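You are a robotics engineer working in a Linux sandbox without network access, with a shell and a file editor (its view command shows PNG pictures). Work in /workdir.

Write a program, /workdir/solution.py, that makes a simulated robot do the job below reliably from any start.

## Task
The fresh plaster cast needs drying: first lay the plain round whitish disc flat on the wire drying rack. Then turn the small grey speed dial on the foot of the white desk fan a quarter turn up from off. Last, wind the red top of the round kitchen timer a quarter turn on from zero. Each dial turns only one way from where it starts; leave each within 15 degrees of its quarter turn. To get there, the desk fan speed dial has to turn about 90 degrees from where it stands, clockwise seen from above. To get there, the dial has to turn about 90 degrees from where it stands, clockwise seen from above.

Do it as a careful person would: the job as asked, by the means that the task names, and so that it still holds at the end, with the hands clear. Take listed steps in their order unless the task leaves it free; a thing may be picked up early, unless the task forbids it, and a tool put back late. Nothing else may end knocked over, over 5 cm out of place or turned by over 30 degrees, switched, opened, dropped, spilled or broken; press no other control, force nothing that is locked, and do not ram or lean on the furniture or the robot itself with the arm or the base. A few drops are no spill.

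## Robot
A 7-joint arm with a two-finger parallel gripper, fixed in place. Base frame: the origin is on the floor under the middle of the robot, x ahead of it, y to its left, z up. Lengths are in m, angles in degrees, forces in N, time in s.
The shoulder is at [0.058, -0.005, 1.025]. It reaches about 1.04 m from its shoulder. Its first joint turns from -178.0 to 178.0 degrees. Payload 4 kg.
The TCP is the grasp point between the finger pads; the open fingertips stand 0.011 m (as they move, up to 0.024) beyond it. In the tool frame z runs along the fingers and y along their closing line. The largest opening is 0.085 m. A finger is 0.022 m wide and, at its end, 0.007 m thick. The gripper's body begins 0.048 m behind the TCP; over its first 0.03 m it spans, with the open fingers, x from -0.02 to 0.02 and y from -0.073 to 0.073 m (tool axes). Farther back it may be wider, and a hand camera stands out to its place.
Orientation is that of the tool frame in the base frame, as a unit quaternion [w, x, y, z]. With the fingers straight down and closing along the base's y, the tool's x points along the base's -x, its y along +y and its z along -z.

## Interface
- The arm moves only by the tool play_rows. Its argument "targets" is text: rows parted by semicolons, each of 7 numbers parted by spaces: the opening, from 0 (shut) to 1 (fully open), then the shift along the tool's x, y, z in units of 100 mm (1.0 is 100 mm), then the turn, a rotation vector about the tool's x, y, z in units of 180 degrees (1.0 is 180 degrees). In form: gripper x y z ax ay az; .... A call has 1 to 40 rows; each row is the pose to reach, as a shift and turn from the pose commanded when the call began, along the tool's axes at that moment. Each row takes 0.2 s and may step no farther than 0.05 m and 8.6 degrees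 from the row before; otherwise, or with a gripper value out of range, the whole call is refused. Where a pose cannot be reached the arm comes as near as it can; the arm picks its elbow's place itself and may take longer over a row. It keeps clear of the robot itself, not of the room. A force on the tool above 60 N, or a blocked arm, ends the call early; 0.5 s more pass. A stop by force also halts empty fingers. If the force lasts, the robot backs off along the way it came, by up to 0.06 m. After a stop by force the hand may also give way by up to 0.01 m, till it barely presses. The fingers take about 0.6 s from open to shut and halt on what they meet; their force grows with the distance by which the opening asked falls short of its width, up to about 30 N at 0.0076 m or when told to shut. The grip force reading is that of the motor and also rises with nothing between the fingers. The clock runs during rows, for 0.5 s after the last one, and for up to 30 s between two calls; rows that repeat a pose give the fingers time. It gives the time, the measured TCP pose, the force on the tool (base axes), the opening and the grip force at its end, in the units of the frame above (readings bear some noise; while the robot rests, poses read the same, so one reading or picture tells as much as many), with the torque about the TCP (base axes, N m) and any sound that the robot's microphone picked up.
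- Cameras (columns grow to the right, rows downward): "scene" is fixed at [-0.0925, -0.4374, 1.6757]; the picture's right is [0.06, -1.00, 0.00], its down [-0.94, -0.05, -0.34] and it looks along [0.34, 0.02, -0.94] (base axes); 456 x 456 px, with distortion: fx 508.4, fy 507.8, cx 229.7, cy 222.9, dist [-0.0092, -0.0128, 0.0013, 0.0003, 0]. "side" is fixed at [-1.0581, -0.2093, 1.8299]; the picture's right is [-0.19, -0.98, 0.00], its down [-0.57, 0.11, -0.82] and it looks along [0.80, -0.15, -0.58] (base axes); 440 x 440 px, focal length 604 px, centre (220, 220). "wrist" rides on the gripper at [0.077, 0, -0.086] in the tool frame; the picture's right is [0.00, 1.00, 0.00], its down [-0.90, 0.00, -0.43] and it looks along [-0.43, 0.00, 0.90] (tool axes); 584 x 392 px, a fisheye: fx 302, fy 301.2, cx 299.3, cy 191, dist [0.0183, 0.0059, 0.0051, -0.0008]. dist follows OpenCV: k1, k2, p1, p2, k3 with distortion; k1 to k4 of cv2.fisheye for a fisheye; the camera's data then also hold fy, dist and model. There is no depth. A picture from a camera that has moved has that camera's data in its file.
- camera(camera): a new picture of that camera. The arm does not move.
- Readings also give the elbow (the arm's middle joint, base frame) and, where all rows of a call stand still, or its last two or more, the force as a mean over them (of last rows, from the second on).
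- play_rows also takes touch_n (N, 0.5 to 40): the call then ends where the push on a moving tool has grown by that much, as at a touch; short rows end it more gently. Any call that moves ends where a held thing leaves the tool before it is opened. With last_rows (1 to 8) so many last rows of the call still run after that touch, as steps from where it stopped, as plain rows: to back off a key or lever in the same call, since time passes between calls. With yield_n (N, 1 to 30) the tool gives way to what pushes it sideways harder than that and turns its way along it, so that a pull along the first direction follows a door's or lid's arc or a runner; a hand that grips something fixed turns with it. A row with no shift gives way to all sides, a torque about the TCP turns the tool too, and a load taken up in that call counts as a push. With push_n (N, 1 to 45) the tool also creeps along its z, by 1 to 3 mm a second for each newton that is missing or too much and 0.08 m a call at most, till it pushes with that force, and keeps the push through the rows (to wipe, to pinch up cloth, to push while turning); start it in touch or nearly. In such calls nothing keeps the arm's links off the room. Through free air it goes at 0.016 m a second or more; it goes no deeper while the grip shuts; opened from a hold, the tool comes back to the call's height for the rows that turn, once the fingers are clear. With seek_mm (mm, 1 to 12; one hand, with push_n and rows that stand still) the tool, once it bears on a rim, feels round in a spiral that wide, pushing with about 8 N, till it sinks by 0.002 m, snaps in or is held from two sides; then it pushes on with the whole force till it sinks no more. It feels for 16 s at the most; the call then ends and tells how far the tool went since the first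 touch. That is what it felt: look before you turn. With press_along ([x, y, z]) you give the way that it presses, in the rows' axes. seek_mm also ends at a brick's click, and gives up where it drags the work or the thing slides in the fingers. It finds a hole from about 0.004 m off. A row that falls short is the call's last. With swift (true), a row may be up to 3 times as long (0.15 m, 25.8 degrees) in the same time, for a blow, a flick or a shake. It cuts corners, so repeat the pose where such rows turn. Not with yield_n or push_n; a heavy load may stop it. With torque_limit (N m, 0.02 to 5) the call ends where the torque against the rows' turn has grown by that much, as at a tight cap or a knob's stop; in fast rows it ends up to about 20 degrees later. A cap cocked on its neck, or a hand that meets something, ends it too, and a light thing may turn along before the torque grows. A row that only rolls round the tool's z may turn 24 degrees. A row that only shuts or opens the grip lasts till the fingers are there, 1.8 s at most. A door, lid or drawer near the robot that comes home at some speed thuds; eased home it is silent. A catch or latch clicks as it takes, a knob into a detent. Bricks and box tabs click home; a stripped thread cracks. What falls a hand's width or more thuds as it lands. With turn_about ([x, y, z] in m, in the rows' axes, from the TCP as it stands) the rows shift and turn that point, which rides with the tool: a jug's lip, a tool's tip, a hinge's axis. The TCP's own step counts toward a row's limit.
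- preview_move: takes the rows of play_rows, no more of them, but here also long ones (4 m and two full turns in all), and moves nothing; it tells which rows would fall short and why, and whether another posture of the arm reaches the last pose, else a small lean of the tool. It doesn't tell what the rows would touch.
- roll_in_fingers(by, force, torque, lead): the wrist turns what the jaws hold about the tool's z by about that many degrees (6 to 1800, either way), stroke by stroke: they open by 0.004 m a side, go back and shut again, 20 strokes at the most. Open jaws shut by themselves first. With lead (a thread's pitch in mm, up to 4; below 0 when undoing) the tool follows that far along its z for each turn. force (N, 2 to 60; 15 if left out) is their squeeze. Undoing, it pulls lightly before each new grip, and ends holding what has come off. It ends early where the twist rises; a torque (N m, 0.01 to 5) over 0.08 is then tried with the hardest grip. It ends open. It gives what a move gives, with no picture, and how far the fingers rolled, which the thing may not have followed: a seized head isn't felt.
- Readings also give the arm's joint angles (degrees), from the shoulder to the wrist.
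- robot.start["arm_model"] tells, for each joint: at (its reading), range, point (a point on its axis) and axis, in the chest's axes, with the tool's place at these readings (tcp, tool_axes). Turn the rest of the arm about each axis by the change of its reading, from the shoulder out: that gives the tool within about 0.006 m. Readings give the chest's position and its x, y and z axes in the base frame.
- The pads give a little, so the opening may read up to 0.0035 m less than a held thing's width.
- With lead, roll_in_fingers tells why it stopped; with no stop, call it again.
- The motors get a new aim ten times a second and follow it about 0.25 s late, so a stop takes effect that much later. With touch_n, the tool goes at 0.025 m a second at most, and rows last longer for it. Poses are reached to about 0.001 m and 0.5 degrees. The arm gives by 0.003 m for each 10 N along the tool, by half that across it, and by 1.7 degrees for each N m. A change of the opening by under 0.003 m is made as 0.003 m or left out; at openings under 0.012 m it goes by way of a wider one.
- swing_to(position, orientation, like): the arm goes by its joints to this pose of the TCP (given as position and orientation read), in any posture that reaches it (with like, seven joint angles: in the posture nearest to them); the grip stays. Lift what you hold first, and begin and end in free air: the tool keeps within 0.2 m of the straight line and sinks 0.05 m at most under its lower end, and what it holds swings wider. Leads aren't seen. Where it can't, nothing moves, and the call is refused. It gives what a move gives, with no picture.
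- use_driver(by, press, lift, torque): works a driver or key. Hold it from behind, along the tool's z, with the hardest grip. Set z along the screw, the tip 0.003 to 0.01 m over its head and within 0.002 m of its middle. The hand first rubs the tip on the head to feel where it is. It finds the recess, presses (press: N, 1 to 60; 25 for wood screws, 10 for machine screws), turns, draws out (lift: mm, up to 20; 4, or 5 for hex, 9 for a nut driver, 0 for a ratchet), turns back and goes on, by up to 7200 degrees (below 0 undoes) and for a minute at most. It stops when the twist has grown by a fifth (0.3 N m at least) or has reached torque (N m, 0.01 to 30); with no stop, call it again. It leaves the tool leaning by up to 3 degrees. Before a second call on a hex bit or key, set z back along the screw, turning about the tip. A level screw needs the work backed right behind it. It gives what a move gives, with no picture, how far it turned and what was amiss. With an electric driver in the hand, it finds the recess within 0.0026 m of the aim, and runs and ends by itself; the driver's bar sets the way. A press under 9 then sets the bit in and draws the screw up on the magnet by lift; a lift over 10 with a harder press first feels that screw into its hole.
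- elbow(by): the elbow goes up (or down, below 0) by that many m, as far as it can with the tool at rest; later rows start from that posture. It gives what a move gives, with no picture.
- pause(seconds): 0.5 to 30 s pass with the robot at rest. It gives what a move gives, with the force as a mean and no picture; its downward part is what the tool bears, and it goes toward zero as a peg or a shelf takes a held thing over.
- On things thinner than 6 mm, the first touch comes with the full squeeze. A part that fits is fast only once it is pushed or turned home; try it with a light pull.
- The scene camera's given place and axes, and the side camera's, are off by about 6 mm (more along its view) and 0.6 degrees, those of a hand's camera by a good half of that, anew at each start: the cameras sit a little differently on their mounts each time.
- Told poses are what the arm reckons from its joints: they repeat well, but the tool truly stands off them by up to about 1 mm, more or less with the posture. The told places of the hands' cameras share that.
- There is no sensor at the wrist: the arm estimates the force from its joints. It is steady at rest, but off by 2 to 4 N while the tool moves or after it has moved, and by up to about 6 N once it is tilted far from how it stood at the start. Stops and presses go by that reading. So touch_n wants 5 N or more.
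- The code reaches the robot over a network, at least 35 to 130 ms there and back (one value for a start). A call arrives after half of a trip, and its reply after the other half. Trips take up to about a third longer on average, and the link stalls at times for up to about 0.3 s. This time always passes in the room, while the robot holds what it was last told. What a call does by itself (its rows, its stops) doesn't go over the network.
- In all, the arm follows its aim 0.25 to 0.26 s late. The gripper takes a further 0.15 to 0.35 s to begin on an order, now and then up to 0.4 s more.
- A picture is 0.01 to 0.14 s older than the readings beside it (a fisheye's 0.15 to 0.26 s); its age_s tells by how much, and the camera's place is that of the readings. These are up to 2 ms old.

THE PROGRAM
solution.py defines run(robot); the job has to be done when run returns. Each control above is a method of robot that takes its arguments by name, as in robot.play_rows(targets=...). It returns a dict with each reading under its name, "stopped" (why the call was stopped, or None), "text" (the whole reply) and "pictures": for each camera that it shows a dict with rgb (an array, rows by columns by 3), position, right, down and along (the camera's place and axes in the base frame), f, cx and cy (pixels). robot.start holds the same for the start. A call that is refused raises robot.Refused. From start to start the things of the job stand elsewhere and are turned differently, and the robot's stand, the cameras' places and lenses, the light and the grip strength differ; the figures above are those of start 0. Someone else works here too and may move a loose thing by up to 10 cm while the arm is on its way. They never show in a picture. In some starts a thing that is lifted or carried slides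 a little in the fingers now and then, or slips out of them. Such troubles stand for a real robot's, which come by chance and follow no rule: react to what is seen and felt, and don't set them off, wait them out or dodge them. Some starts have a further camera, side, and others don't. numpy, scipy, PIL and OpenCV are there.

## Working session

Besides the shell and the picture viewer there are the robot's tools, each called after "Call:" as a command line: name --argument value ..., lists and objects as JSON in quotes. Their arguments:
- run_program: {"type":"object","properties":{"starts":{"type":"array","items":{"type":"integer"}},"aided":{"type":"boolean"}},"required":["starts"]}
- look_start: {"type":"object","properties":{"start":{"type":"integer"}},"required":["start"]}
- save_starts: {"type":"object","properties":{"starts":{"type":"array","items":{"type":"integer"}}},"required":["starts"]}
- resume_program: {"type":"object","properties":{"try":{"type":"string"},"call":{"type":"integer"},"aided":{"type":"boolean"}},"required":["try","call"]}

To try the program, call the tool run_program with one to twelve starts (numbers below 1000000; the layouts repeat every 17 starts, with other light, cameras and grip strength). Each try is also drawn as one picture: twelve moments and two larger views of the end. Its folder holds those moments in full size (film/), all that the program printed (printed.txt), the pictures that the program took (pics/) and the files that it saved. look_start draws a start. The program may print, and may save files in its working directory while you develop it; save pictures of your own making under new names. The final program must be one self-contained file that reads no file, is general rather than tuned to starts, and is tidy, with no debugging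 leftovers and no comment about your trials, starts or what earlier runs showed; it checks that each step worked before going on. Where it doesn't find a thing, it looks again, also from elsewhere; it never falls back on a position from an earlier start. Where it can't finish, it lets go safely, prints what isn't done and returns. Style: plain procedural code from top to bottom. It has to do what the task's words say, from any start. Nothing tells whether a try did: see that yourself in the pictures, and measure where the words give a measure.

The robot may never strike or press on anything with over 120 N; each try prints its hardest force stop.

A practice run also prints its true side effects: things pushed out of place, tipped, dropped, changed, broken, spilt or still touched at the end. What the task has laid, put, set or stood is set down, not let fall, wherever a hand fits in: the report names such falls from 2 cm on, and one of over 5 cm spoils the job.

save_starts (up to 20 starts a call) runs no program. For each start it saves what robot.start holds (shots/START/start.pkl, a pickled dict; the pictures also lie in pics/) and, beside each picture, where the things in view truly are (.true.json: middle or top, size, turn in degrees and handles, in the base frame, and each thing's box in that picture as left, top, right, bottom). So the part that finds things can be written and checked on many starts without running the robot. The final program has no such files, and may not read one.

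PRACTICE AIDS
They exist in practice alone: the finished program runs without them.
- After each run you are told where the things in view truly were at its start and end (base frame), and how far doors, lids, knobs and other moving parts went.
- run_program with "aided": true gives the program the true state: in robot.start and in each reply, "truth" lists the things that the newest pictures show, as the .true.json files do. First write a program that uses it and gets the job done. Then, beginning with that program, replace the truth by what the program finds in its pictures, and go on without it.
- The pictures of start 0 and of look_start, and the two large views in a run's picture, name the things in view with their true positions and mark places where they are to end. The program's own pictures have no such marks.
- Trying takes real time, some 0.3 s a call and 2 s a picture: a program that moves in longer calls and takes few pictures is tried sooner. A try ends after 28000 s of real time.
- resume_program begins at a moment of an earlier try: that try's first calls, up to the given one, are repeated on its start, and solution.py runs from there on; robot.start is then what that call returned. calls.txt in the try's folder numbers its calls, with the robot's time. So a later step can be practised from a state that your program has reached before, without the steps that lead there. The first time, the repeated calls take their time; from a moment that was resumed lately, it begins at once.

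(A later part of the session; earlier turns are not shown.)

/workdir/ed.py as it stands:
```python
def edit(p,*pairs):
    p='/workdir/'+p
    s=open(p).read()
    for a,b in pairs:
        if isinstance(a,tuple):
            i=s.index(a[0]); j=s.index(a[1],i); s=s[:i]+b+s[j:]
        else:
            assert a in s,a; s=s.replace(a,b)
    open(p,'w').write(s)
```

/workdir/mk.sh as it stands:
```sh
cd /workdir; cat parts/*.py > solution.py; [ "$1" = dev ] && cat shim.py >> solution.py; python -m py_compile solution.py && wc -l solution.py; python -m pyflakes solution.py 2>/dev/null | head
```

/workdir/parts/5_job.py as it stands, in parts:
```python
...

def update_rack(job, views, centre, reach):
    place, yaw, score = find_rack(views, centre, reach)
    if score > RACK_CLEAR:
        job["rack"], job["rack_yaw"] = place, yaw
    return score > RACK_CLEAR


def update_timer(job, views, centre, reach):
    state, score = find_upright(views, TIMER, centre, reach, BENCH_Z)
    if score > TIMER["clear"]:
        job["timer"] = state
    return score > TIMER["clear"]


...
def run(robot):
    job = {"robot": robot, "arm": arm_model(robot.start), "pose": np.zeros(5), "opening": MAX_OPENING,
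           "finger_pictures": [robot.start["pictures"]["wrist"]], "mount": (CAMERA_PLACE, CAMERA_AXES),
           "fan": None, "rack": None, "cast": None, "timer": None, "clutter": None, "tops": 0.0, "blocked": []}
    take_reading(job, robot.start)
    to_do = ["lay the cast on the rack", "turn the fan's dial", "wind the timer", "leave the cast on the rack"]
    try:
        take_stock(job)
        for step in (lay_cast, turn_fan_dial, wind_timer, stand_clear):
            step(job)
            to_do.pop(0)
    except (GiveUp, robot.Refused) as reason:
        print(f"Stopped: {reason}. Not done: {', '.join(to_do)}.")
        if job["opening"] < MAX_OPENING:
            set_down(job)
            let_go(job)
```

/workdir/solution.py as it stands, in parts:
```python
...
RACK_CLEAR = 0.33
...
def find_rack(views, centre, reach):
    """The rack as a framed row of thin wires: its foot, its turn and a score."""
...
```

```bash
cd /workdir && python - <<'E'
from ed import edit
edit('parts/5_job.py',(('def update_rack(','def update_timer('),'''def update_rack(job, views, centre, reach):
    """Keep this sighting of the rack if it is the clearest yet, or if it clearly shows the rack somewhere else."""
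    place, yaw, score = find_rack(views, centre, reach)
    if score > job["rack_score"] or (score > RACK_CLEAR and np.linalg.norm(place - job["rack"]) > 0.04):
        job["rack"], job["rack_yaw"], job["rack_score"] = place, yaw, score
    return score > RACK_CLEAR


'''),
('''           "fan": None, "rack": None, "cast": None, "timer": None, "clutter": None, "tops": 0.0, "blocked": []}''',
'''           "fan": None, "rack": None, "rack_score": RACK_CLEAR, "cast": None, "timer": None,
           "clutter": None, "tops": 0.0, "blocked": []}'''))
E
sh mk.sh; awk 'length>120{print FILENAME":"FNR": "length}' solution.py; grep -n "truth\|open(\|pickle\|print(" solution.py; sed -n '/getting one/,$p' solution.py
```

```text
1171 solution.py
919:def slides_into_open(job):
944:    for slide in slides_into_open(job)[:6]:
1168:        print(f"Stopped: {reason}. Not done: {', '.join(to_do)}.")
# ---------------------------------------------------------------- getting one's bearings

def fit_fan(job, views, reach):
    """Place the fan by its dial and its foot; False if they aren't within reach of where they were thought to be."""
    knob, knob_score = find_upright(views, KNOB, job["fan"], reach, BENCH_Z)
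    foot, foot_score = find_upright(views, FOOT, knob[:3] + FOOT_BEHIND * level(job["fan_yaw"]), 0.03, BENCH_Z)
    behind = foot[:3] - knob[:3]
    if knob_score < KNOB["clear"] or foot_score < FOOT["clear"] or abs(np.linalg.norm(behind) - FOOT_BEHIND) > 0.012:
        return False
    job["fan"], job["fan_yaw"] = knob[:3], bearing(behind)
    return True


def find_fan(job):
    """Find the fan from afar, then go and see it from the front. Returns the views taken last."""
    base = job["arm"]["points"][0]
    middle = bearing(aim_of(make_view(job["robot"].start["pictures"]["scene"])) - base)
    for turn in (None, 0.0, -35.0, 35.0, -70.0):
        draw_in(job)
        views = []
        if turn is not None:
            swing_round(job, middle + turn, middle + turn + 70.0)
            views.append(look(job))
        scene = make_view(job["robot"].camera(camera="scene")["pictures"]["scene"])
        place, yaw, score = max(map(spot_fan, views + [scene]), key=lambda found: found[2])
        if score < 0.85:
            continue
        job["fan"], job["fan_yaw"] = place, yaw
        swing_round(job, bearing(fan_point(job, -0.22, 0.0, 0.0) - base), yaw)
        look(job)
        front = look_at(job, fan_point(job, -0.08, -0.03, 0.03), [0.38], [22.0, 30.0], yaw + 170.0)
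        if fit_fan(job, [front], 0.04):
            job["map_middle"] = fan_point(job, -0.15, -0.1, 0.0)
            return front, scene
    raise GiveUp("the fan wasn't found")


def take_stock(job):
    """Find the fan and the rack, and note where the cast and the timer seem to be."""
    front, scene = find_fan(job)
    for name, thing, z in (("cast", CAST, BENCH_Z + CAST_H / 2), ("timer", TIMER, BENCH_Z)):
        state, score = max((find_upright([view], thing, job["map_middle"], 0.4, z) for view in (front, scene)),
                           key=lambda found: found[1])
        job[name] = state if score > thing["clear"] else None
    for spot in places_to_search(job, find_rack([front], job["map_middle"], 0.25)[0]):
        if update_rack(job, survey(job, spot - 0.08 * level(job["fan_yaw"])), spot, 0.2):
            return
    raise GiveUp("the drying rack wasn't found")


def update_rack(job, views, centre, reach):
    """Keep this sighting of the rack if it is the clearest yet, or if it clearly shows the rack somewhere else."""
    place, yaw, score = find_rack(views, centre, reach)
    if score > job["rack_score"] or (score > RACK_CLEAR and np.linalg.norm(place - job["rack"]) > 0.04):
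        job["rack"], job["rack_yaw"], job["rack_score"] = place, yaw, score
    return score > RACK_CLEAR


def update_timer(job, views, centre, reach):
    state, score = find_upright(views, TIMER, centre, reach, BENCH_Z)
    if score > TIMER["clear"]:
        job["timer"] = state
    return score > TIMER["clear"]


def locate_cast(job):
    for spot in places_to_search(job, job["cast"]):
        views = survey(job, spot)
        update_timer(job, views, spot, 0.3)
        update_rack(job, views, job["rack"], 0.11)
        state, score = find_cast(views, spot, 0.25)
        if score > CAST["clear"]:
            job["cast"] = state
            return
    raise GiveUp("the cast wasn't found")


def locate_timer(job):
    for spot in places_to_search(job, job["timer"]):
        if update_timer(job, survey(job, spot), spot, 0.25):
            return
    raise GiveUp("the timer wasn't found")


# ---------------------------------------------------------------- reaching for things

def grip_poses(centre, headings, leans, along, across=0.0):
    """Poses that have the centre this far along the fingers, and this far across them toward the camera."""
    axes = hand_axes(headings, leans)
    return np.c_[centre - along * axes[..., 2] - np.reshape(across, (-1, 1)) * axes[..., 0], headings, leans]


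def dislike(job, headings, leans):
    """An extra cost for grips like those that have met with something."""
    return sum(6.0 * np.exp(-(wrap(headings - heading) / 25) ** 2 - ((leans - lean) / 15) ** 2)
               for heading, lean in job["blocked"])


def close_in(job, name, thing, route):
    """Follow a route to its last pose, watching the thing on the way.

    If it is no longer where it was, or the hand meets with something, draw back and return False.
    """
    if not follow(job, route[:-1]):
        return False
    planned, views = job[name], []
    near, around = (planned + upright(places_near(np.zeros(2), reach, 0.004), 0.0) for reach in (0.008, 0.13))
    for distance in (0.035, 0.0):
        views.append(look(job))
        (state, score), (_, best) = (find_round(views[-1:], thing, states, FLAT_SPREAD) for states in (near, around))
        if score < max(thing["clear"], best - 0.1) or np.linalg.norm(state - planned) > 0.007:
            break
        job[name] = state = settle(views, thing, state, FLAT_SPREAD)
        if not move(job, backed_off(shifted(route[-1], (state - planned)[:3]), distance), 0.005, touch_n=9):
            job["blocked"].append(route[-1, 3:])
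            break
    else:
        return True
    move(job, route[-2])
    return False


# ---------------------------------------------------------------- the cast

def lean_along(state, headings):
    """The leans at which the fingers point along the cast's axis."""
    axis = axis_of(state)
    return -np.degrees(np.arctan2(level(headings) @ axis, axis[2]))


def route_to_cast(job):
    """A route to a grip on the cast's rim, with the fingertips just short of its underside."""
    headings, leans = grid(headings_round(job, 10.0), np.arange(-50.0, 41.0, 10.0)).T
    axis, askew = axis_of(job["cast"]), leans - lean_along(job["cast"], headings)
    twist, slant = np.abs(level(headings + 90.0) @ axis), np.sin(np.radians(askew))
    rise = 0.0025 + np.abs(slant) * (0.011 - 0.008 * np.abs(slant)) - CAST_H / 2
    grips = grip_poses(job["cast"][:3] + rise[:, None] * axis, headings, leans, tip_reach(2 * CAST_R), 0.008 * slant)
    extra = (askew / 35) ** 2 + 8 * twist + dislike(job, headings, leans)
    fit = (twist < 0.25) & (np.abs(askew) < 45)
    touch = ("cast", "bench") + (("rack",) if job["cast"][2] > BENCH_Z + CAST_H else ())
    return route_to(job, [backed_off(grips[fit], 0.09), grips[fit]], extra[fit], touch=touch)


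def slides_into_open(job):
    """Short slides of the cast, best first: those that meet nothing, and end in the open and near the rack."""
    lengths, ways = grid([0.04, 0.07, 0.1], np.arange(0.0, 360.0, 15.0)).T
    slides = lengths[:, None] * level(ways)
    paths = job["cast"][:3] + slides[:, None] * np.linspace(0.0, 1.0, 12)[:, None]
    gaps = np.minimum(from_low_things(job, paths, ("cast", "bench")), from_clutter(job, paths)) - CAST_R
    cost = np.linalg.norm(paths[:, -1] - job["rack"], axis=1) + 3 * np.maximum(0.045 - gaps[:, -1], 0)
    cost += 100 * np.maximum(np.minimum(gaps[:, 0], 0.01) - gaps.min(1), 0)
    return slides[np.argsort(cost)]


def route_to_slide(job, slide):
    """A route that brings the shut fingertips just over the cast's top, and from there along the slide."""
    axis = axis_of(job["cast"])
    ahead = (slide - (slide @ axis) * axis) / np.linalg.norm(slide)
    spot = job["cast"][:3] + 0.018 * ahead + (CAST_H / 2 + 0.003) * axis
    headings, leans = grid(headings_round(job, 10.0), np.arange(-50.0, 51.0, 10.0)).T
    presses = grip_poses(spot, headings, leans, tip_reach(0.0), 0.011 * np.sign(leans))
    extra = (leans / 50) ** 2 + dislike(job, headings, leans)
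    legs = [backed_off(presses, 0.09), presses, shifted(presses, slide)]
    return route_to(job, legs, extra, opening=0.0, touch=("cast",))


def slide_cast(job):
    """Draw the cast out of a spot that is too tight for the open fingers, with the shut ones on its top."""
    for slide in slides_into_open(job)[:6]:
        route = route_to_slide(job, slide)
        if route is None:
            continue
        set_opening(job, 0.0)
        if close_in(job, "cast", CAST, route[:-1]):
            height = job["pose"][2]
            press_down(job, 7.0)
            if move(job, shifted(job["pose"], slide), 0.006):
                job["cast"] = job["cast"] + upright(slide, 0.0)
            move(job, np.r_[job["pose"][:2], height + 0.005, job["pose"][3:]])
            move(job, backed_off(job["pose"], 0.09))
        set_opening(job, MAX_OPENING)
        return
    raise GiveUp("there is no free way to the cast")


def route_to_rack(job, cast):
    """A low route that brings the held cast just over the rack, as level as the hand can hold it there."""
    pose, side = job["pose"], level(job["rack_yaw"] + 90.0)
    goal = job["rack"] + 0.03 * side * np.sign(side @ level(job["fan_yaw"] + 90.0)) + CARRY_H * UP
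    headings, tilts, aside, up = grid(headings_round(job, 15.0), [-15.0, 0.0, 15.0],
                                      np.arange(-0.08, 0.081, 0.04), [0.0, 0.03]).T
    leans = pose[4] - lean_along(cast, pose[3]) + tilts
    axes = hand_axes(pose[3], pose[4])
    places = goal + 0.0006 * np.abs(tilts)[:, None] * UP - hand_axes(headings, leans) @ ((cast[:3] - pose[:3]) @ axes)
    ends = np.c_[places, headings, leans]
    bends = shifted((pose + ends) / 2, aside[:, None] * level(bearing(goal - cast[:3]) + 90.0) + up[:, None] * UP)
    laid = shifted(ends, -0.012 * UP)
    rim = cast[:3] + 0.027 * np.cross(axis_of(cast), level(np.arange(0.0, 360.0, 30.0)))
    load = np.c_[(rim - pose[:3]) @ axes, np.full(len(rim), 0.008)]
    return best_route(job, [bends, ends, laid, backed_off(laid, 0.09)], np.abs(tilts) / 5 + 100 * up,
                      MAX_OPENING, ("rack",), load)


def carry_cast(job):
    """Lift the gripped cast and carry it over the rack, for as long as it stays held."""
    cast, job["cast"] = job["cast"], None
    lift = max(BENCH_Z + CARRY_H + CAST_R * np.linalg.norm(cast[3:]) - cast[2], 0.012) * UP
    if move(job, shifted(job["pose"], lift), 0.015) and holds_something(job):
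        route = route_to_rack(job, shifted(cast, lift))
        if route is not None:
            follow(job, route[:2], step=0.025)


def set_down(job):
    """If the hand holds the cast, lower it till it rests on something."""
    if holds_something(job):
        move(job, shifted(job["pose"], (BENCH_Z + 0.005 - job["pose"][2]) * UP), 0.002, touch_n=6)


def let_go(job):
    set_opening(job, MAX_OPENING)
    move(job, backed_off(job["pose"], 0.09))


def lies_on_rack(job):
    state = job["cast"]
    within = np.abs((state[:3] - job["rack"]) @ turned(job["rack_yaw"]))[:2] < RACK_HALF - CAST_R + 0.005
    return within.all() and abs(state[2] - BENCH_Z - RACK_H - CAST_H / 2) < 0.007 and np.linalg.norm(state[3:]) < 0.1


def lay_cast(job):
    for _ in range(10):
        locate_cast(job)
        if lies_on_rack(job):
            return
        route = route_to_cast(job)
        if route is None:
            slide_cast(job)
        elif close_in(job, "cast", CAST, route):
            set_opening(job, 0.0)
            if holds(job, 2 * CAST_R):
                carry_cast(job)
                set_down(job)
            job["cast"] = upright(job["pose"], BENCH_Z + CAST_H / 2)
            let_go(job)
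    raise GiveUp("the cast doesn't stay on the rack")


# ---------------------------------------------------------------- the dials

def route_to_dial(job, centre, angle, strokes, leans, along, touch, rise=0.0):
    """A route to a grip on a dial from which the hand can sweep its share of the angle, and the number of strokes.

    The more the hand leans, the higher it grips, by up to rise.
    """
    headings, leans, counts = grid(headings_round(job, 5.0), leans, strokes).T
    centres = centre + rise * np.abs(np.sin(np.radians(leans)))[:, None] * UP
    sweep = [grip_poses(centres, headings - share * angle / counts, leans, along) for share in np.linspace(0, 1, 5)]
    extra = (leans / 25) ** 2 + 2 * counts + dislike(job, headings, leans)
    route = route_to(job, [backed_off(sweep[0], 0.07)] + sweep, extra, touch=touch)
    return (None, 0) if route is None else (route[:4], round(angle / (route[3, 3] - route[-1, 3])))


def sweep_about(job, centre, angle):
    """Turn the hand clockwise about the vertical through the centre; True if it got all the way."""
    turns = np.linspace(0.0, angle, int(abs(angle) / 4.5) + 2)[1:]
    places = [centre + turned(-turn) @ (job["pose"][:3] - centre) for turn in turns]
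    return play(job, np.c_[places, job["pose"][3] - turns, np.full(len(turns), job["pose"][4])])


def read_fan_dial(job):
    """Look at the fan's dial from close by: the way its pointer points."""
    views = []
    for _ in range(4):
        view = look_at(job, job["fan"] + KNOB_H * UP, [0.17, 0.2], [44.0, 52.0], job["fan_yaw"] + 180.0,
                       unlike=views, drops=[0.0, 12.0])
        knob, score = find_upright([view], KNOB, job["fan"], 0.01, BENCH_Z)
        pointer, clearness = pointer_bearing(view, knob[:3])
        if score > KNOB["clear"] and clearness > 0.07:
            job["fan"] = knob[:3]
            return pointer
        views.append(view)
        fit_fan(job, views, 0.12)
    raise GiveUp("the pointer of the fan's dial can't be read")


def turn_fan_dial(job):
    job["blocked"] = []
    off, missing = read_fan_dial(job), 90.0
    for _ in range(4):
        centre = job["fan"] + KNOB_H * UP
        set_opening(job, 0.05)
        least = int(np.ceil(abs(missing) / 31))
        route, strokes = route_to_dial(job, centre, missing, (least, least + 2, 3 * least), [45.0, 47.0, 49.0],
                                       0.015, ("fan",))
        if route is None:
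            raise GiveUp("there is no free way to the fan's dial")
        if follow(job, route[:-1]) and move(job, route[-1], 0.005, touch_n=9):
            for stroke in range(strokes):
                set_opening(job, 0.0)
                went = holds(job, 2 * KNOB_R) and sweep_about(job, centre, missing / strokes)
                set_opening(job, 0.05)
                if not (went and sweep_about(job, centre, -missing / strokes)):
                    break
        else:
            job["blocked"].append(route[-1, 3:])
        move(job, backed_off(job["pose"], 0.06))
        set_opening(job, MAX_OPENING)
        missing = 90.0 - wrap(off - read_fan_dial(job))
        if abs(missing) < 9.0:
            return
    raise GiveUp("the fan's dial doesn't come to its quarter turn")


def read_timer_mark(job, likely):
    """The way that the red mark on the timer's body points, or None if it can't be seen from any side."""
    for turn in (0.0, 90.0, -90.0, 180.0):
        view = look_at(job, job["timer"][:3] + 0.03 * UP, [0.2, 0.25, 0.3], [30.0, 40.0], likely + turn,
                       drops=[0.0, 20.0, 38.0])
        mark = mark_bearing(view, job["timer"][:3]) if update_timer(job, [view], job["timer"], 0.02) else None
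        if mark is not None:
            return mark
    return None


def wind_stroke(job, angle):
    """Grip the timer's top and turn it, pressing down so that its body stays put. Returns how far it was turned."""
    start = job["pose"]
    set_opening(job, 0.0)
    if holds(job, 2 * TIMER_R):
        press_down(job, 14.0)
        sweep_about(job, job["timer"][:3], angle)
        move(job, shifted(job["pose"], (start[2] - job["pose"][2]) / 2 * UP))
    set_opening(job, MAX_OPENING)
    move(job, np.r_[job["pose"][:2], start[2], job["pose"][3:]])
    return start[3] - job["pose"][3]


def timer_reading(job, wound, began):
    """Where the timer stands, as it has been running down since the winding began."""
    return 0.0 if began is None else wound - TIMER_RATE * (job["reply"]["time_s"] - began)


def wind_timer(job):
    job["blocked"] = []
    wound, began = 0.0, None
    for _ in range(8):
        locate_timer(job)
        mark = read_timer_mark(job, job["fan_yaw"] - 90.0)
        centre = job["timer"][:3] + TIMER_GRIP * UP
        missing = 94.0 - timer_reading(job, wound, began)
        route, strokes = route_to_dial(job, centre, missing, (1, 2, 3), np.arange(-40.0, 41.0, 10.0), 0.012,
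                                       ("timer",), 0.011)
        if route is None:
            raise GiveUp("there is no free way to the timer")
        if not close_in(job, "timer", TIMER, route):
            continue
        began = began or job["reply"]["time_s"]
        for stroke in range(strokes):
            wound += wind_stroke(job, missing / strokes)
            if stroke == strokes - 1 or not sweep_about(job, job["timer"][:3], job["pose"][3] - route[-1, 3]):
                break
        move(job, backed_off(job["pose"], 0.07))
        now = None if mark is None else read_timer_mark(job, mark)
        wound -= 0.0 if now is None else wrap(mark - now)
        if abs(timer_reading(job, wound, began) - 90.0) < 7.0:
            return
    raise GiveUp("the timer doesn't come to its quarter turn")


# ---------------------------------------------------------------- the job

def stand_clear(job):
    """End with the hand well above the rack, and see that the cast still lies there."""
    view = look_at(job, job["cast"][:3], [0.3], [16.0, 30.0])
    if find_upright([view], CAST, job["cast"], 0.012, job["cast"][2])[1] < CAST["clear"]:
        lay_cast(job)


def run(robot):
    job = {"robot": robot, "arm": arm_model(robot.start), "pose": np.zeros(5), "opening": MAX_OPENING,
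           "finger_pictures": [robot.start["pictures"]["wrist"]], "mount": (CAMERA_PLACE, CAMERA_AXES),
           "fan": None, "rack": None, "rack_score": RACK_CLEAR, "cast": None, "timer": None,
           "clutter": None, "tops": 0.0, "blocked": []}
    take_reading(job, robot.start)
    to_do = ["lay the cast on the rack", "turn the fan's dial", "wind the timer", "leave the cast on the rack"]
    try:
        take_stock(job)
        for step in (lay_cast, turn_fan_dial, wind_timer, stand_clear):
            step(job)
            to_do.pop(0)
    except (GiveUp, robot.Refused) as reason:
        print(f"Stopped: {reason}. Not done: {', '.join(to_do)}.")
        if job["opening"] < MAX_OPENING:
            set_down(job)
            let_go(job)
```

```bash
cd /workdir && wc -l solution.py && python -c "import ast;ast.parse(open('solution.py').read())" && grep -n "truth\|open(\|pickle" solution.py | head; ls runs | tail -3
```

```text
1171 solution.py
919:def slides_into_open(job):
944:    for slide in slides_into_open(job)[:6]:
018_start149
018_start150
018_start152
```

Call:
run_program --starts '[1003,1004,1005,1006,1007,1008,1009,1010,1011]'

```text
start 1003: the program ran to its end; ended at 222 s after 125 calls; force stops 0; side effects: none; picture: runs/019_start1003/film.png
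truly, at the start (base frame, m): fresh round cast middle [0.185, -0.663, 0.748], turned -173.0 degrees; drying rack top [0.095, -0.435, 0.771], turned 0.0 degrees; desk fan speed dial middle [0.243, -0.485, 0.781], turned to 0.0 degrees (shut 0.0, open 120.0); dial middle [-0.014, -0.63, 0.788], turned to 0.0 degrees (shut 0.0, open 355.0); alginate jar lid middle [-0.1, -0.405, 0.842], turned 0.0 degrees; plaster jar lid middle [-0.215, -0.405, 0.842], turned 0.0 degrees; alginate jar middle [-0.1, -0.405, 0.792], turned 0.0 degrees; desk fan vanes middle [0.258, -0.485, 1.006], turned to -0.0 degrees (shut 0.0, open 360.0); drying rack middle [0.095, -0.434, 0.756], turned 0.0 degrees; mixing stick middle [-0.206, -0.512, 0.811], turned 0.0 degrees; plaster jar middle [-0.215, -0.405, 0.792], turned 0.0 degrees; powder spoon middle [-0.065, -0.525, 0.749], turned 4.0 degrees; mixing stick middle [-0.206, -0.535, 0.811], turned 0.0 degrees; mixing stick middle [-0.206, -0.558, 0.811], turned 0.0 degrees; desk fan head middle [0.33, -0.485, 1.006], turned to 0.0 degrees (shut 0.0, open 25.0); stick pot middle [-0.22, -0.535, 0.782], turned 0.0 degrees
truly, at the end (base frame, m): fresh round cast middle [0.093, -0.405, 0.779], turned -128.0 degrees; drying rack top [0.095, -0.435, 0.771], turned 0.0 degrees; desk fan speed dial middle [0.243, -0.485, 0.781], turned to 89.8 degrees (shut 0.0, open 120.0); dial middle [-0.012, -0.632, 0.788], turned to 90.2 degrees (shut 0.0, open 355.0); desk fan vanes middle [0.258, -0.485, 1.006], turned to 22197.4 degrees (shut 0.0, open 360.0); drying rack middle [0.095, -0.434, 0.756], turned 0.0 degrees; alginate jar lid middle [-0.1, -0.405, 0.842], turned 0.0 degrees; desk fan head middle [0.329, -0.485, 1.006], turned to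 0.2 degrees (shut 0.0, open 25.0); powder spoon middle [-0.065, -0.525, 0.749], turned 4.0 degrees; alginate jar middle [-0.1, -0.405, 0.792], turned 0.0 degrees; kitchen timer middle [-0.012, -0.632, 0.757], turned -3.0 degrees; desk fan middle [0.305, -0.485, 0.876], turned 0.0 degrees; square mould middle [0.055, -0.66, 0.755], turned 8.0 degrees; plaster jar lid middle [-0.215, -0.405, 0.842], turned 0.0 degrees; mixing stick middle [-0.206, -0.512, 0.811], turned 0.0 degrees; mixing stick middle [-0.206, -0.535, 0.811], turned 0.0 degrees
truly, parts that move: desk fan speed dial turns from 0 (shut) to 120 (open) degrees: 0 at the start, 0 to 89.8 on the way, 89.8 at the end; dial turns from 0 (shut) to 355 (open) degrees: 0 at the start, 0 to 91.8 on the way, 90.2 at the end; desk fan vanes turns from 0 (shut) to 360 (open) degrees: -0 at the start, -0 to 22197.4 on the way, 22197.4 at the end; desk fan head turns from 0 (shut) to 25 (open) degrees: 0 at the start, 0 to 0.2 on the way, 0.2 at the end; vibrator plate slides from 0 (shut) to 3 (open) mm: -0 at the start, -0 to -0 on the way, -0 at the end; kitchen scale tare button slides from 0 (shut) to 2 (open) mm: -0 at the start, -0 to -0 on the way, -0 at the end

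start 1004: the program ran to its end; ended at 218 s after 125 calls; force stops 0; side effects: none; picture: runs/019_start1004/film.png
truly, at the start (base frame, m): fresh round cast middle [0.631, -0.398, 0.748], turned 4.0 degrees; drying rack top [0.375, -0.311, 0.771], turned 45.0 degrees; desk fan speed dial middle [0.515, -0.242, 0.781], turned to 0.0 degrees (shut 0.0, open 120.0); dial middle [0.436, -0.526, 0.788], turned to 0.0 degrees (shut 0.0, open 355.0); desk fan head middle [0.576, -0.181, 1.006], turned to 0.0 degrees (shut 0.0, open 25.0); desk fan vanes middle [0.525, -0.231, 1.006], turned to -0.0 degrees (shut 0.0, open 360.0); desk fan middle [0.559, -0.198, 0.876], turned 45.0 degrees; desk fan plug middle [0.761, -0.158, 0.9], turned -45.0 degrees; drying rack middle [0.374, -0.311, 0.756], turned 45.0 degrees; desk fan cord middle [0.721, -0.158, 0.777]
truly, at the end (base frame, m): fresh round cast middle [0.352, -0.292, 0.779], turned 64.0 degrees; drying rack top [0.375, -0.311, 0.771], turned 45.0 degrees; desk fan speed dial middle [0.515, -0.242, 0.781], turned to 89.6 degrees (shut 0.0, open 120.0); dial middle [0.436, -0.526, 0.788], turned to 91.3 degrees (shut 0.0, open 355.0); desk fan vanes middle [0.525, -0.231, 1.006], turned to 21591.0 degrees (shut 0.0, open 360.0); drying rack middle [0.374, -0.311, 0.756], turned 45.0 degrees; alginate jar lid middle [0.216, -0.428, 0.842], turned 45.0 degrees; desk fan head middle [0.576, -0.181, 1.006], turned to 0.2 degrees (shut 0.0, open 25.0); alginate jar middle [0.216, -0.428, 0.792], turned 45.0 degrees; powder spoon middle [0.325, -0.488, 0.749], turned 49.0 degrees; desk fan middle [0.559, -0.198, 0.876], turned 45.0 degrees; kitchen timer middle [0.436, -0.526, 0.757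], turned 44.0 degrees; plaster jar lid middle [0.134, -0.509, 0.842], turned 45.0 degrees; square mould middle [0.505, -0.499, 0.755], turned 53.0 degrees; mixing stick middle [0.216, -0.579, 0.811], turned 45.0 degrees; plaster jar middle [0.134, -0.509, 0.792], turned 45.0 degrees
truly, parts that move: desk fan speed dial turns from 0 (shut) to 120 (open) degrees: 0 at the start, 0 to 89.6 on the way, 89.6 at the end; dial turns from 0 (shut) to 355 (open) degrees: 0 at the start, 0 to 93 on the way, 91.3 at the end; desk fan head turns from 0 (shut) to 25 (open) degrees: 0 at the start, 0 to 0.2 on the way, 0.2 at the end; desk fan vanes turns from 0 (shut) to 360 (open) degrees: -0 at the start, -0 to 21591 on the way, 21591 at the end; vibrator plate slides from 0 (shut) to 3 (open) mm: -0 at the start, -0 to -0 on the way, -0 at the end; kitchen scale tare button slides from 0 (shut) to 2 (open) mm: -0 at the start, -0 to -0 on the way, -0 at the end

start 1005: the program ran to its end; ended at 222 s after 133 calls; force stops 0; side effects: none; picture: runs/019_start1005/film.png
truly, at the start (base frame, m): fresh round cast middle [0.175, -0.697, 0.748], turned 82.0 degrees; drying rack top [0.095, -0.485, 0.771], turned 0.0 degrees; desk fan speed dial middle [0.243, -0.535, 0.781], turned to 0.0 degrees (shut 0.0, open 120.0); dial middle [-0.014, -0.68, 0.788], turned to 0.0 degrees (shut 0.0, open 355.0); alginate jar lid middle [-0.1, -0.455, 0.842], turned 0.0 degrees; plaster jar lid middle [-0.215, -0.455, 0.842], turned 0.0 degrees; alginate jar middle [-0.1, -0.455, 0.792], turned 0.0 degrees; plaster jar middle [-0.215, -0.455, 0.792], turned 0.0 degrees; mixing stick middle [-0.206, -0.562, 0.811], turned 0.0 degrees; drying rack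 middle [0.095, -0.484, 0.756], turned 0.0 degrees; mixing stick middle [-0.206, -0.585, 0.811], turned 0.0 degrees; desk fan vanes middle [0.258, -0.535, 1.006], turned to -0.0 degrees (shut 0.0, open 360.0); powder spoon middle [-0.065, -0.575, 0.749], turned 4.0 degrees; mixing stick middle [-0.206, -0.608, 0.811], turned 0.0 degrees; stick pot middle [-0.22, -0.585, 0.782], turned 0.0 degrees; water jug middle [-0.355, -0.48, 0.812], turned -160.0 degrees
truly, at the end (base frame, m): fresh round cast middle [0.092, -0.455, 0.779], turned 82.0 degrees; drying rack top [0.095, -0.485, 0.771], turned 0.0 degrees; desk fan speed dial middle [0.243, -0.535, 0.781], turned to 90.3 degrees (shut 0.0, open 120.0); dial middle [-0.013, -0.681, 0.788], turned to 92.2 degrees (shut 0.0, open 355.0); desk fan vanes middle [0.258, -0.535, 1.006], turned to 22853.9 degrees (shut 0.0, open 360.0); drying rack middle [0.095, -0.484, 0.756], turned 0.0 degrees; alginate jar lid middle [-0.1, -0.455, 0.842], turned 0.0 degrees; desk fan head middle [0.33, -0.535, 1.006], turned to 0.2 degrees (shut 0.0, open 25.0); alginate jar middle [-0.1, -0.455, 0.792], turned 0.0 degrees; powder spoon middle [-0.065, -0.575, 0.749], turned 4.0 degrees; desk fan middle [0.305, -0.535, 0.876], turned 0.0 degrees; kitchen timer middle [-0.013, -0.681, 0.757], turned -1.0 degrees; plaster jar lid middle [-0.215, -0.455, 0.842], turned 0.0 degrees; square mould middle [0.055, -0.71, 0.755], turned 8.0 degrees; mixing stick middle [-0.206, -0.562, 0.811], turned 0.0 degrees; plaster jar middle [-0.215, -0.455, 0.792], turned 0.0 degrees
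truly, parts that move: desk fan speed dial turns from 0 (shut) to 120 (open) degrees: 0 at the start, 0 to 90.3 on the way, 90.3 at the end; dial turns from 0 (shut) to 355 (open) degrees: 0 at the start, 0 to 93.5 on the way, 92.2 at the end; desk fan vanes turns from 0 (shut) to 360 (open) degrees: -0 at the start, -0 to 22853.9 on the way, 22853.9 at the end; desk fan head turns from 0 (shut) to 25 (open) degrees: 0 at the start, 0 to 0.2 on the way, 0.2 at the end; kitchen scale tare button slides from 0 (shut) to 2 (open) mm: -0 at the start, -0 to -0 on the way, -0 at the end; vibrator plate slides from 0 (shut) to 3 (open) mm: -0 at the start, -0 to -0 on the way, -0 at the end

start 1006: the program ran to its end; ended at 217 s after 132 calls; force stops 0; side effects: none; picture: runs/019_start1006/film.png
truly, at the start (base frame, m): fresh round cast middle [0.65, -0.412, 0.748], turned -28.0 degrees; drying rack top [0.41, -0.347, 0.771], turned 45.0 degrees; desk fan speed dial middle [0.55, -0.277, 0.781], turned to 0.0 degrees (shut 0.0, open 120.0); dial middle [0.471, -0.561, 0.788], turned to 0.0 degrees (shut 0.0, open 355.0); desk fan head middle [0.611, -0.216, 1.006], turned to 0.0 degrees (shut 0.0, open 25.0); desk fan vanes middle [0.561, -0.267, 1.006], turned to -0.0 degrees (shut 0.0, open 360.0); desk fan middle [0.594, -0.233, 0.876], turned 45.0 degrees; desk fan plug middle [0.796, -0.194, 0.9], turned -45.0 degrees
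truly, at the end (base frame, m): fresh round cast middle [0.388, -0.327, 0.779], turned -43.0 degrees; drying rack top [0.41, -0.347, 0.771], turned 45.0 degrees; desk fan speed dial middle [0.55, -0.277, 0.781], turned to 90.6 degrees (shut 0.0, open 120.0); dial middle [0.472, -0.561, 0.788], turned to 92.6 degrees (shut 0.0, open 355.0); desk fan vanes middle [0.561, -0.267, 1.006], turned to 21286.8 degrees (shut 0.0, open 360.0); drying rack middle [0.41, -0.346, 0.756], turned 45.0 degrees; alginate jar lid middle [0.251, -0.463, 0.842], turned 45.0 degrees; desk fan head middle [0.611, -0.216, 1.006], turned to 0.2 degrees (shut 0.0, open 25.0); alginate jar middle [0.251, -0.463, 0.792], turned 45.0 degrees; powder spoon middle [0.361, -0.523, 0.749], turned 49.0 degrees; desk fan middle [0.594, -0.234, 0.876], turned 45.0 degrees; kitchen timer middle [0.472, -0.561, 0.757], turned 45.0 degrees; plaster jar lid middle [0.17, -0.545, 0.842], turned 45.0 degrees; square mould middle [0.541, -0.534, 0.755], turned 53.0 degrees; mixing stick middle [0.251, -0.614, 0.811], turned 45.0 degrees; mixing stick middle [0.268, -0.63, 0.811], turned 45.0 degrees
truly, parts that move: desk fan speed dial turns from 0 (shut) to 120 (open) degrees: 0 at the start, 0 to 90.6 on the way, 90.6 at the end; dial turns from 0 (shut) to 355 (open) degrees: 0 at the start, 0 to 93.8 on the way, 92.6 at the end; desk fan head turns from 0 (shut) to 25 (open) degrees: 0 at the start, 0 to 0.2 on the way, 0.2 at the end; desk fan vanes turns from 0 (shut) to 360 (open) degrees: -0 at the start, -0 to 21286.8 on the way, 21286.8 at the end; vibrator plate slides from 0 (shut) to 3 (open) mm: -0 at the start, -0 to -0 on the way, -0 at the end; kitchen scale tare button slides from 0 (shut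) to 2 (open) mm: -0 at the start, -0 to -0 on the way, -0 at the end

start 1007: the program ran to its end; ended at 249 s after 150 calls; force stops 0; side effects: none; picture: runs/019_start1007/film.png
truly, at the start (base frame, m): fresh round cast middle [0.19, -0.733, 0.748], turned 63.0 degrees; drying rack top [0.095, -0.485, 0.771], turned 0.0 degrees; desk fan speed dial middle [0.243, -0.535, 0.781], turned to 0.0 degrees (shut 0.0, open 120.0); dial middle [-0.014, -0.68, 0.788], turned to 0.0 degrees (shut 0.0, open 355.0); alginate jar lid middle [-0.1, -0.455, 0.842], turned 0.0 degrees; plaster jar lid middle [-0.215, -0.455, 0.842], turned 0.0 degrees; alginate jar middle [-0.1, -0.455, 0.792], turned 0.0 degrees; plaster jar middle [-0.215, -0.455, 0.792], turned 0.0 degrees; mixing stick middle [-0.206, -0.562, 0.811], turned 0.0 degrees; mixing stick middle [-0.206, -0.585, 0.811], turned 0.0 degrees; water jug middle [-0.355, -0.48, 0.812], turned -160.0 degrees; mixing stick middle [-0.206, -0.608, 0.811], turned 0.0 degrees; stick pot middle [-0.22, -0.585, 0.782], turned 0.0 degrees; drying rack middle [0.095, -0.484, 0.756], turned 0.0 degrees; powder spoon middle [-0.065, -0.575, 0.749], turned 4.0 degrees; desk fan vanes middle [0.258, -0.535, 1.006], turned to -0.0 degrees (shut 0.0, open 360.0)
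truly, at the end (base frame, m): fresh round cast middle [0.091, -0.455, 0.779], turned 158.0 degrees; drying rack top [0.095, -0.485, 0.771], turned 0.0 degrees; desk fan speed dial middle [0.243, -0.535, 0.781], turned to 90.4 degrees (shut 0.0, open 120.0); dial middle [-0.013, -0.683, 0.788], turned to 94.3 degrees (shut 0.0, open 355.0); desk fan vanes middle [0.258, -0.535, 1.006], turned to 22197.4 degrees (shut 0.0, open 360.0); drying rack middle [0.095, -0.484, 0.756], turned 0.0 degrees; alginate jar lid middle [-0.1, -0.455, 0.842], turned 0.0 degrees; desk fan head middle [0.33, -0.535, 1.006], turned to 0.2 degrees (shut 0.0, open 25.0); alginate jar middle [-0.1, -0.455, 0.792], turned 0.0 degrees; powder spoon middle [-0.065, -0.575, 0.749], turned 4.0 degrees; desk fan middle [0.305, -0.535, 0.876], turned 0.0 degrees; plaster jar lid middle [-0.215, -0.455, 0.842], turned 0.0 degrees; kitchen timer middle [-0.013, -0.683, 0.757], turned 1.0 degrees; square mould middle [0.055, -0.71, 0.755], turned 8.0 degrees; mixing stick middle [-0.206, -0.562, 0.811], turned 0.0 degrees; plaster jar middle [-0.215, -0.455, 0.792], turned 0.0 degrees
truly, parts that move: desk fan speed dial turns from 0 (shut) to 120 (open) degrees: 0 at the start, 0 to 90.4 on the way, 90.4 at the end; dial turns from 0 (shut) to 355 (open) degrees: 0 at the start, 0 to 96 on the way, 94.3 at the end; desk fan vanes turns from 0 (shut) to 360 (open) degrees: -0 at the start, -0 to 22197.4 on the way, 22197.4 at the end; desk fan head turns from 0 (shut) to 25 (open) degrees: 0 at the start, 0 to 0.2 on the way, 0.2 at the end; vibrator plate slides from 0 (shut) to 3 (open) mm: -0 at the start, -0 to -0 on the way, -0 at the end; kitchen scale tare button slides from 0 (shut) to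 2 (open) mm: -0 at the start, -0 to -0 on the way, -0 at the end

start 1008: the program ran to its end; ended at 217 s after 134 calls; force stops 0; side effects: none; picture: runs/019_start1008/film.png
truly, at the start (base frame, m): fresh round cast middle [0.19, -0.694, 0.748], turned 117.0 degrees; drying rack top [0.095, -0.435, 0.771], turned 0.0 degrees; desk fan speed dial middle [0.243, -0.485, 0.781], turned to 0.0 degrees (shut 0.0, open 120.0); dial middle [-0.014, -0.63, 0.788], turned to 0.0 degrees (shut 0.0, open 355.0); desk fan vanes middle [0.258, -0.485, 1.006], turned to -0.0 degrees (shut 0.0, open 360.0); desk fan head middle [0.33, -0.485, 1.006], turned to 0.0 degrees (shut 0.0, open 25.0); drying rack middle [0.095, -0.434, 0.756], turned 0.0 degrees; alginate jar lid middle [-0.1, -0.405, 0.842], turned 0.0 degrees; desk fan middle [0.305, -0.485, 0.876], turned 0.0 degrees; powder spoon middle [-0.065, -0.525, 0.749], turned 4.0 degrees; alginate jar middle [-0.1, -0.405, 0.792], turned 0.0 degrees; kitchen timer middle [-0.014, -0.63, 0.757], turned 0.0 degrees; square mould middle [0.055, -0.66, 0.755], turned 8.0 degrees; plaster jar lid middle [-0.215, -0.405, 0.842], turned 0.0 degrees; mixing stick middle [-0.206, -0.512, 0.811], turned 0.0 degrees; desk fan plug middle [0.476, -0.6, 0.9], turned -90.0 degrees
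truly, at the end (base frame, m): fresh round cast middle [0.092, -0.404, 0.779], turned -168.0 degrees; drying rack top [0.095, -0.435, 0.771], turned 0.0 degrees; desk fan speed dial middle [0.243, -0.485, 0.781], turned to 89.5 degrees (shut 0.0, open 120.0); dial middle [-0.013, -0.632, 0.788], turned to 94.7 degrees (shut 0.0, open 355.0); desk fan vanes middle [0.258, -0.485, 1.006], turned to 22956.5 degrees (shut 0.0, open 360.0); drying rack middle [0.095, -0.434, 0.756], turned 0.0 degrees; alginate jar lid middle [-0.1, -0.405, 0.842], turned 0.0 degrees; desk fan head middle [0.33, -0.485, 1.006], turned to 0.2 degrees (shut 0.0, open 25.0); alginate jar middle [-0.1, -0.405, 0.792], turned 0.0 degrees; powder spoon middle [-0.065, -0.525, 0.749], turned 4.0 degrees; desk fan middle [0.305, -0.485, 0.876], turned 0.0 degrees; plaster jar lid middle [-0.215, -0.405, 0.842], turned 0.0 degrees; kitchen timer middle [-0.013, -0.632, 0.757], turned 2.0 degrees; square mould middle [0.055, -0.66, 0.755], turned 8.0 degrees; mixing stick middle [-0.206, -0.512, 0.811], turned 0.0 degrees; plaster jar middle [-0.215, -0.405, 0.792], turned 0.0 degrees
truly, parts that move: desk fan speed dial turns from 0 (shut) to 120 (open) degrees: 0 at the start, 0 to 89.5 on the way, 89.5 at the end; dial turns from 0 (shut) to 355 (open) degrees: 0 at the start, 0 to 96.4 on the way, 94.7 at the end; desk fan vanes turns from 0 (shut) to 360 (open) degrees: -0 at the start, -0 to 22956.5 on the way, 22956.5 at the end; desk fan head turns from 0 (shut) to 25 (open) degrees: 0 at the start, 0 to 0.2 on the way, 0.2 at the end; kitchen scale tare button slides from 0 (shut) to 2 (open) mm: -0 at the start, -0 to -0 on the way, -0 at the end; vibrator plate slides from 0 (shut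) to 3 (open) mm: -0 at the start, -0 to -0 on the way, -0 at the end

start 1009: the program ran to its end; ended at 224 s after 128 calls; force stops 0; side effects: none; picture: runs/019_start1009/film.png
truly, at the start (base frame, m): fresh round cast middle [0.679, -0.374, 0.748], turned -87.0 degrees; drying rack top [0.375, -0.311, 0.771], turned 45.0 degrees; desk fan speed dial middle [0.515, -0.242, 0.781], turned to 0.0 degrees (shut 0.0, open 120.0); dial middle [0.436, -0.526, 0.788], turned to 0.0 degrees (shut 0.0, open 355.0); alginate jar lid middle [0.216, -0.428, 0.842], turned 45.0 degrees; desk fan vanes middle [0.525, -0.231, 1.006], turned to -0.0 degrees (shut 0.0, open 360.0); plaster jar lid middle [0.134, -0.509, 0.842], turned 45.0 degrees; alginate jar middle [0.216, -0.428, 0.792], turned 45.0 degrees; desk fan head middle [0.576, -0.181, 1.006], turned to 0.0 degrees (shut 0.0, open 25.0); drying rack middle [0.374, -0.311, 0.756], turned 45.0 degrees; plaster jar middle [0.134, -0.509, 0.792], turned 45.0 degrees; mixing stick middle [0.216, -0.579, 0.811], turned 45.0 degrees; mixing stick middle [0.232, -0.595, 0.811], turned 45.0 degrees; powder spoon middle [0.325, -0.488, 0.749], turned 49.0 degrees
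truly, at the end (base frame, m): fresh round cast middle [0.353, -0.29, 0.779], turned -43.0 degrees; drying rack top [0.375, -0.311, 0.771], turned 45.0 degrees; desk fan speed dial middle [0.515, -0.242, 0.781], turned to 89.6 degrees (shut 0.0, open 120.0); dial middle [0.437, -0.528, 0.788], turned to 92.6 degrees (shut 0.0, open 355.0); desk fan vanes middle [0.525, -0.231, 1.006], turned to 22044.8 degrees (shut 0.0, open 360.0); drying rack middle [0.374, -0.311, 0.756], turned 45.0 degrees; desk fan head middle [0.576, -0.181, 1.006], turned to 0.2 degrees (shut 0.0, open 25.0); alginate jar lid middle [0.189, -0.448, 0.842], turned 44.0 degrees; powder spoon middle [0.325, -0.488, 0.749], turned 49.0 degrees; alginate jar middle [0.189, -0.448, 0.792], turned 44.0 degrees; desk fan middle [0.558, -0.198, 0.876], turned 45.0 degrees; kitchen timer middle [0.437, -0.528, 0.757], turned 45.0 degrees; square mould middle [0.505, -0.499, 0.755], turned 53.0 degrees; plaster jar lid middle [0.122, -0.52, 0.842], turned 47.0 degrees; mixing stick middle [0.216, -0.579, 0.811], turned 45.0 degrees; mixing stick middle [0.232, -0.595, 0.811], turned 45.0 degrees
truly, parts that move: desk fan speed dial turns from 0 (shut) to 120 (open) degrees: 0 at the start, 0 to 89.7 on the way, 89.6 at the end; dial turns from 0 (shut) to 355 (open) degrees: 0 at the start, 0 to 94.3 on the way, 92.6 at the end; desk fan vanes turns from 0 (shut) to 360 (open) degrees: -0 at the start, -0 to 22044.8 on the way, 22044.8 at the end; desk fan head turns from 0 (shut) to 25 (open) degrees: 0 at the start, 0 to 0.2 on the way, 0.2 at the end; vibrator plate slides from 0 (shut) to 3 (open) mm: -0 at the start, -0 to -0 on the way, -0 at the end; vibrator speed dial turns from -80 (shut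) to 80 (open) degrees: -80 at the start, -80 to -80 on the way, -80 at the end; kitchen scale tare button slides from 0 (shut) to 2 (open) mm: -0 at the start, -0 to -0 on the way, -0 at the end

start 1010: the program ran to its end; ended at 199 s after 121 calls; force stops 0; side effects: none; picture: runs/019_start1010/film.png
truly, at the start (base frame, m): fresh round cast middle [0.085, -0.575, 0.748], turned 0.0 degrees; drying rack top [0.095, -0.435, 0.771], turned 0.0 degrees; desk fan speed dial middle [0.243, -0.485, 0.781], turned to 0.0 degrees (shut 0.0, open 120.0); dial middle [0.163, -0.658, 0.788], turned to 0.0 degrees (shut 0.0, open 355.0); desk fan head middle [0.33, -0.485, 1.006], turned to 0.0 degrees (shut 0.0, open 25.0); desk fan vanes middle [0.258, -0.485, 1.006], turned to -0.0 degrees (shut 0.0, open 360.0); desk fan middle [0.305, -0.485, 0.876], turned 0.0 degrees; desk fan plug middle [0.476, -0.6, 0.9], turned -90.0 degrees; drying rack middle [0.095, -0.434, 0.756], turned 0.0 degrees; desk fan cord middle [0.448, -0.572, 0.777]
truly, at the end (base frame, m): fresh round cast middle [0.095, -0.404, 0.779], turned -15.0 degrees; drying rack top [0.095, -0.435, 0.771], turned 0.0 degrees; desk fan speed dial middle [0.243, -0.485, 0.781], turned to 90.0 degrees (shut 0.0, open 120.0); dial middle [0.164, -0.66, 0.788], turned to 90.7 degrees (shut 0.0, open 355.0); desk fan vanes middle [0.258, -0.485, 1.006], turned to 22905.2 degrees (shut 0.0, open 360.0); drying rack middle [0.095, -0.434, 0.756], turned 0.0 degrees; alginate jar lid middle [-0.1, -0.405, 0.842], turned 0.0 degrees; desk fan head middle [0.33, -0.485, 1.006], turned to 0.2 degrees (shut 0.0, open 25.0); alginate jar middle [-0.1, -0.405, 0.792], turned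 0.0 degrees; powder spoon middle [-0.065, -0.525, 0.749], turned 4.0 degrees; desk fan middle [0.305, -0.485, 0.876], turned 0.0 degrees; plaster jar lid middle [-0.215, -0.405, 0.842], turned 0.0 degrees; square mould middle [0.055, -0.66, 0.755], turned 8.0 degrees; kitchen timer middle [0.164, -0.66, 0.757], turned -11.0 degrees; mixing stick middle [-0.206, -0.512, 0.811], turned 0.0 degrees; plaster jar middle [-0.215, -0.405, 0.792], turned 0.0 degrees
truly, parts that move: desk fan speed dial turns from 0 (shut) to 120 (open) degrees: 0 at the start, 0 to 90 on the way, 90 at the end; dial turns from 0 (shut) to 355 (open) degrees: 0 at the start, 0 to 92.9 on the way, 90.7 at the end; desk fan head turns from 0 (shut) to 25 (open) degrees: 0 at the start, 0 to 0.2 on the way, 0.2 at the end; desk fan vanes turns from 0 (shut) to 360 (open) degrees: -0 at the start, -0 to 22905.2 on the way, 22905.2 at the end; kitchen scale tare button slides from 0 (shut) to 2 (open) mm: -0 at the start, -0 to -0 on the way, -0 at the end; vibrator plate slides from 0 (shut) to 3 (open) mm: -0 at the start, -0 to -0 on the way, -0 at the end

start 1011: the program ran to its end; ended at 249 s after 148 calls; force stops 0; side effects: none; picture: runs/019_start1011/film.png
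truly, at the start (base frame, m): fresh round cast middle [0.186, -0.677, 0.748], turned -128.0 degrees; drying rack top [0.095, -0.435, 0.771], turned 0.0 degrees; desk fan speed dial middle [0.243, -0.485, 0.781], turned to 0.0 degrees (shut 0.0, open 120.0); dial middle [-0.014, -0.63, 0.788], turned to 0.0 degrees (shut 0.0, open 355.0); alginate jar lid middle [-0.1, -0.405, 0.842], turned 0.0 degrees; plaster jar lid middle [-0.215, -0.405, 0.842], turned 0.0 degrees; alginate jar middle [-0.1, -0.405, 0.792], turned 0.0 degrees; plaster jar middle [-0.215, -0.405, 0.792], turned 0.0 degrees; mixing stick middle [-0.206, -0.512, 0.811], turned 0.0 degrees; mixing stick middle [-0.206, -0.535, 0.811], turned 0.0 degrees; mixing stick middle [-0.206, -0.558, 0.811], turned 0.0 degrees; stick pot middle [-0.22, -0.535, 0.782], turned 0.0 degrees; water jug middle [-0.355, -0.43, 0.812], turned -160.0 degrees; powder spoon middle [-0.065, -0.525, 0.749], turned 4.0 degrees; drying rack middle [0.095, -0.434, 0.756], turned 0.0 degrees; desk fan vanes middle [0.258, -0.485, 1.006], turned to -0.0 degrees (shut 0.0, open 360.0)
truly, at the end (base frame, m): fresh round cast middle [0.093, -0.404, 0.779], turned -99.0 degrees; drying rack top [0.095, -0.435, 0.771], turned 0.0 degrees; desk fan speed dial middle [0.243, -0.485, 0.781], turned to 90.3 degrees (shut 0.0, open 120.0); dial middle [-0.014, -0.631, 0.788], turned to 92.5 degrees (shut 0.0, open 355.0); desk fan vanes middle [0.258, -0.485, 1.006], turned to 23411.4 degrees (shut 0.0, open 360.0); drying rack middle [0.095, -0.434, 0.756], turned 0.0 degrees; alginate jar lid middle [-0.1, -0.405, 0.842], turned 0.0 degrees; desk fan head middle [0.33, -0.485, 1.006], turned to 0.2 degrees (shut 0.0, open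 25.0); alginate jar middle [-0.1, -0.405, 0.792], turned 0.0 degrees; powder spoon middle [-0.065, -0.525, 0.749], turned 4.0 degrees; desk fan middle [0.305, -0.485, 0.876], turned 0.0 degrees; kitchen timer middle [-0.014, -0.631, 0.757], turned 0.0 degrees; plaster jar lid middle [-0.215, -0.405, 0.842], turned 0.0 degrees; square mould middle [0.055, -0.66, 0.755], turned 8.0 degrees; mixing stick middle [-0.206, -0.512, 0.811], turned 0.0 degrees; plaster jar middle [-0.215, -0.405, 0.792], turned 0.0 degrees
truly, parts that move: desk fan speed dial turns from 0 (shut) to 120 (open) degrees: 0 at the start, 0 to 90.3 on the way, 90.3 at the end; dial turns from 0 (shut) to 355 (open) degrees: 0 at the start, 0 to 94 on the way, 92.5 at the end; desk fan vanes turns from 0 (shut) to 360 (open) degrees: -0 at the start, -0 to 23411.4 on the way, 23411.4 at the end; desk fan head turns from 0 (shut) to 25 (open) degrees: 0 at the start, 0 to 0.2 on the way, 0.2 at the end; vibrator plate slides from 0 (shut) to 3 (open) mm: -0 at the start, -0 to -0 on the way, -0 at the end; kitchen scale tare button slides from 0 (shut) to 2 (open) mm: -0 at the start, -0 to -0 on the way, -0 at the end
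```

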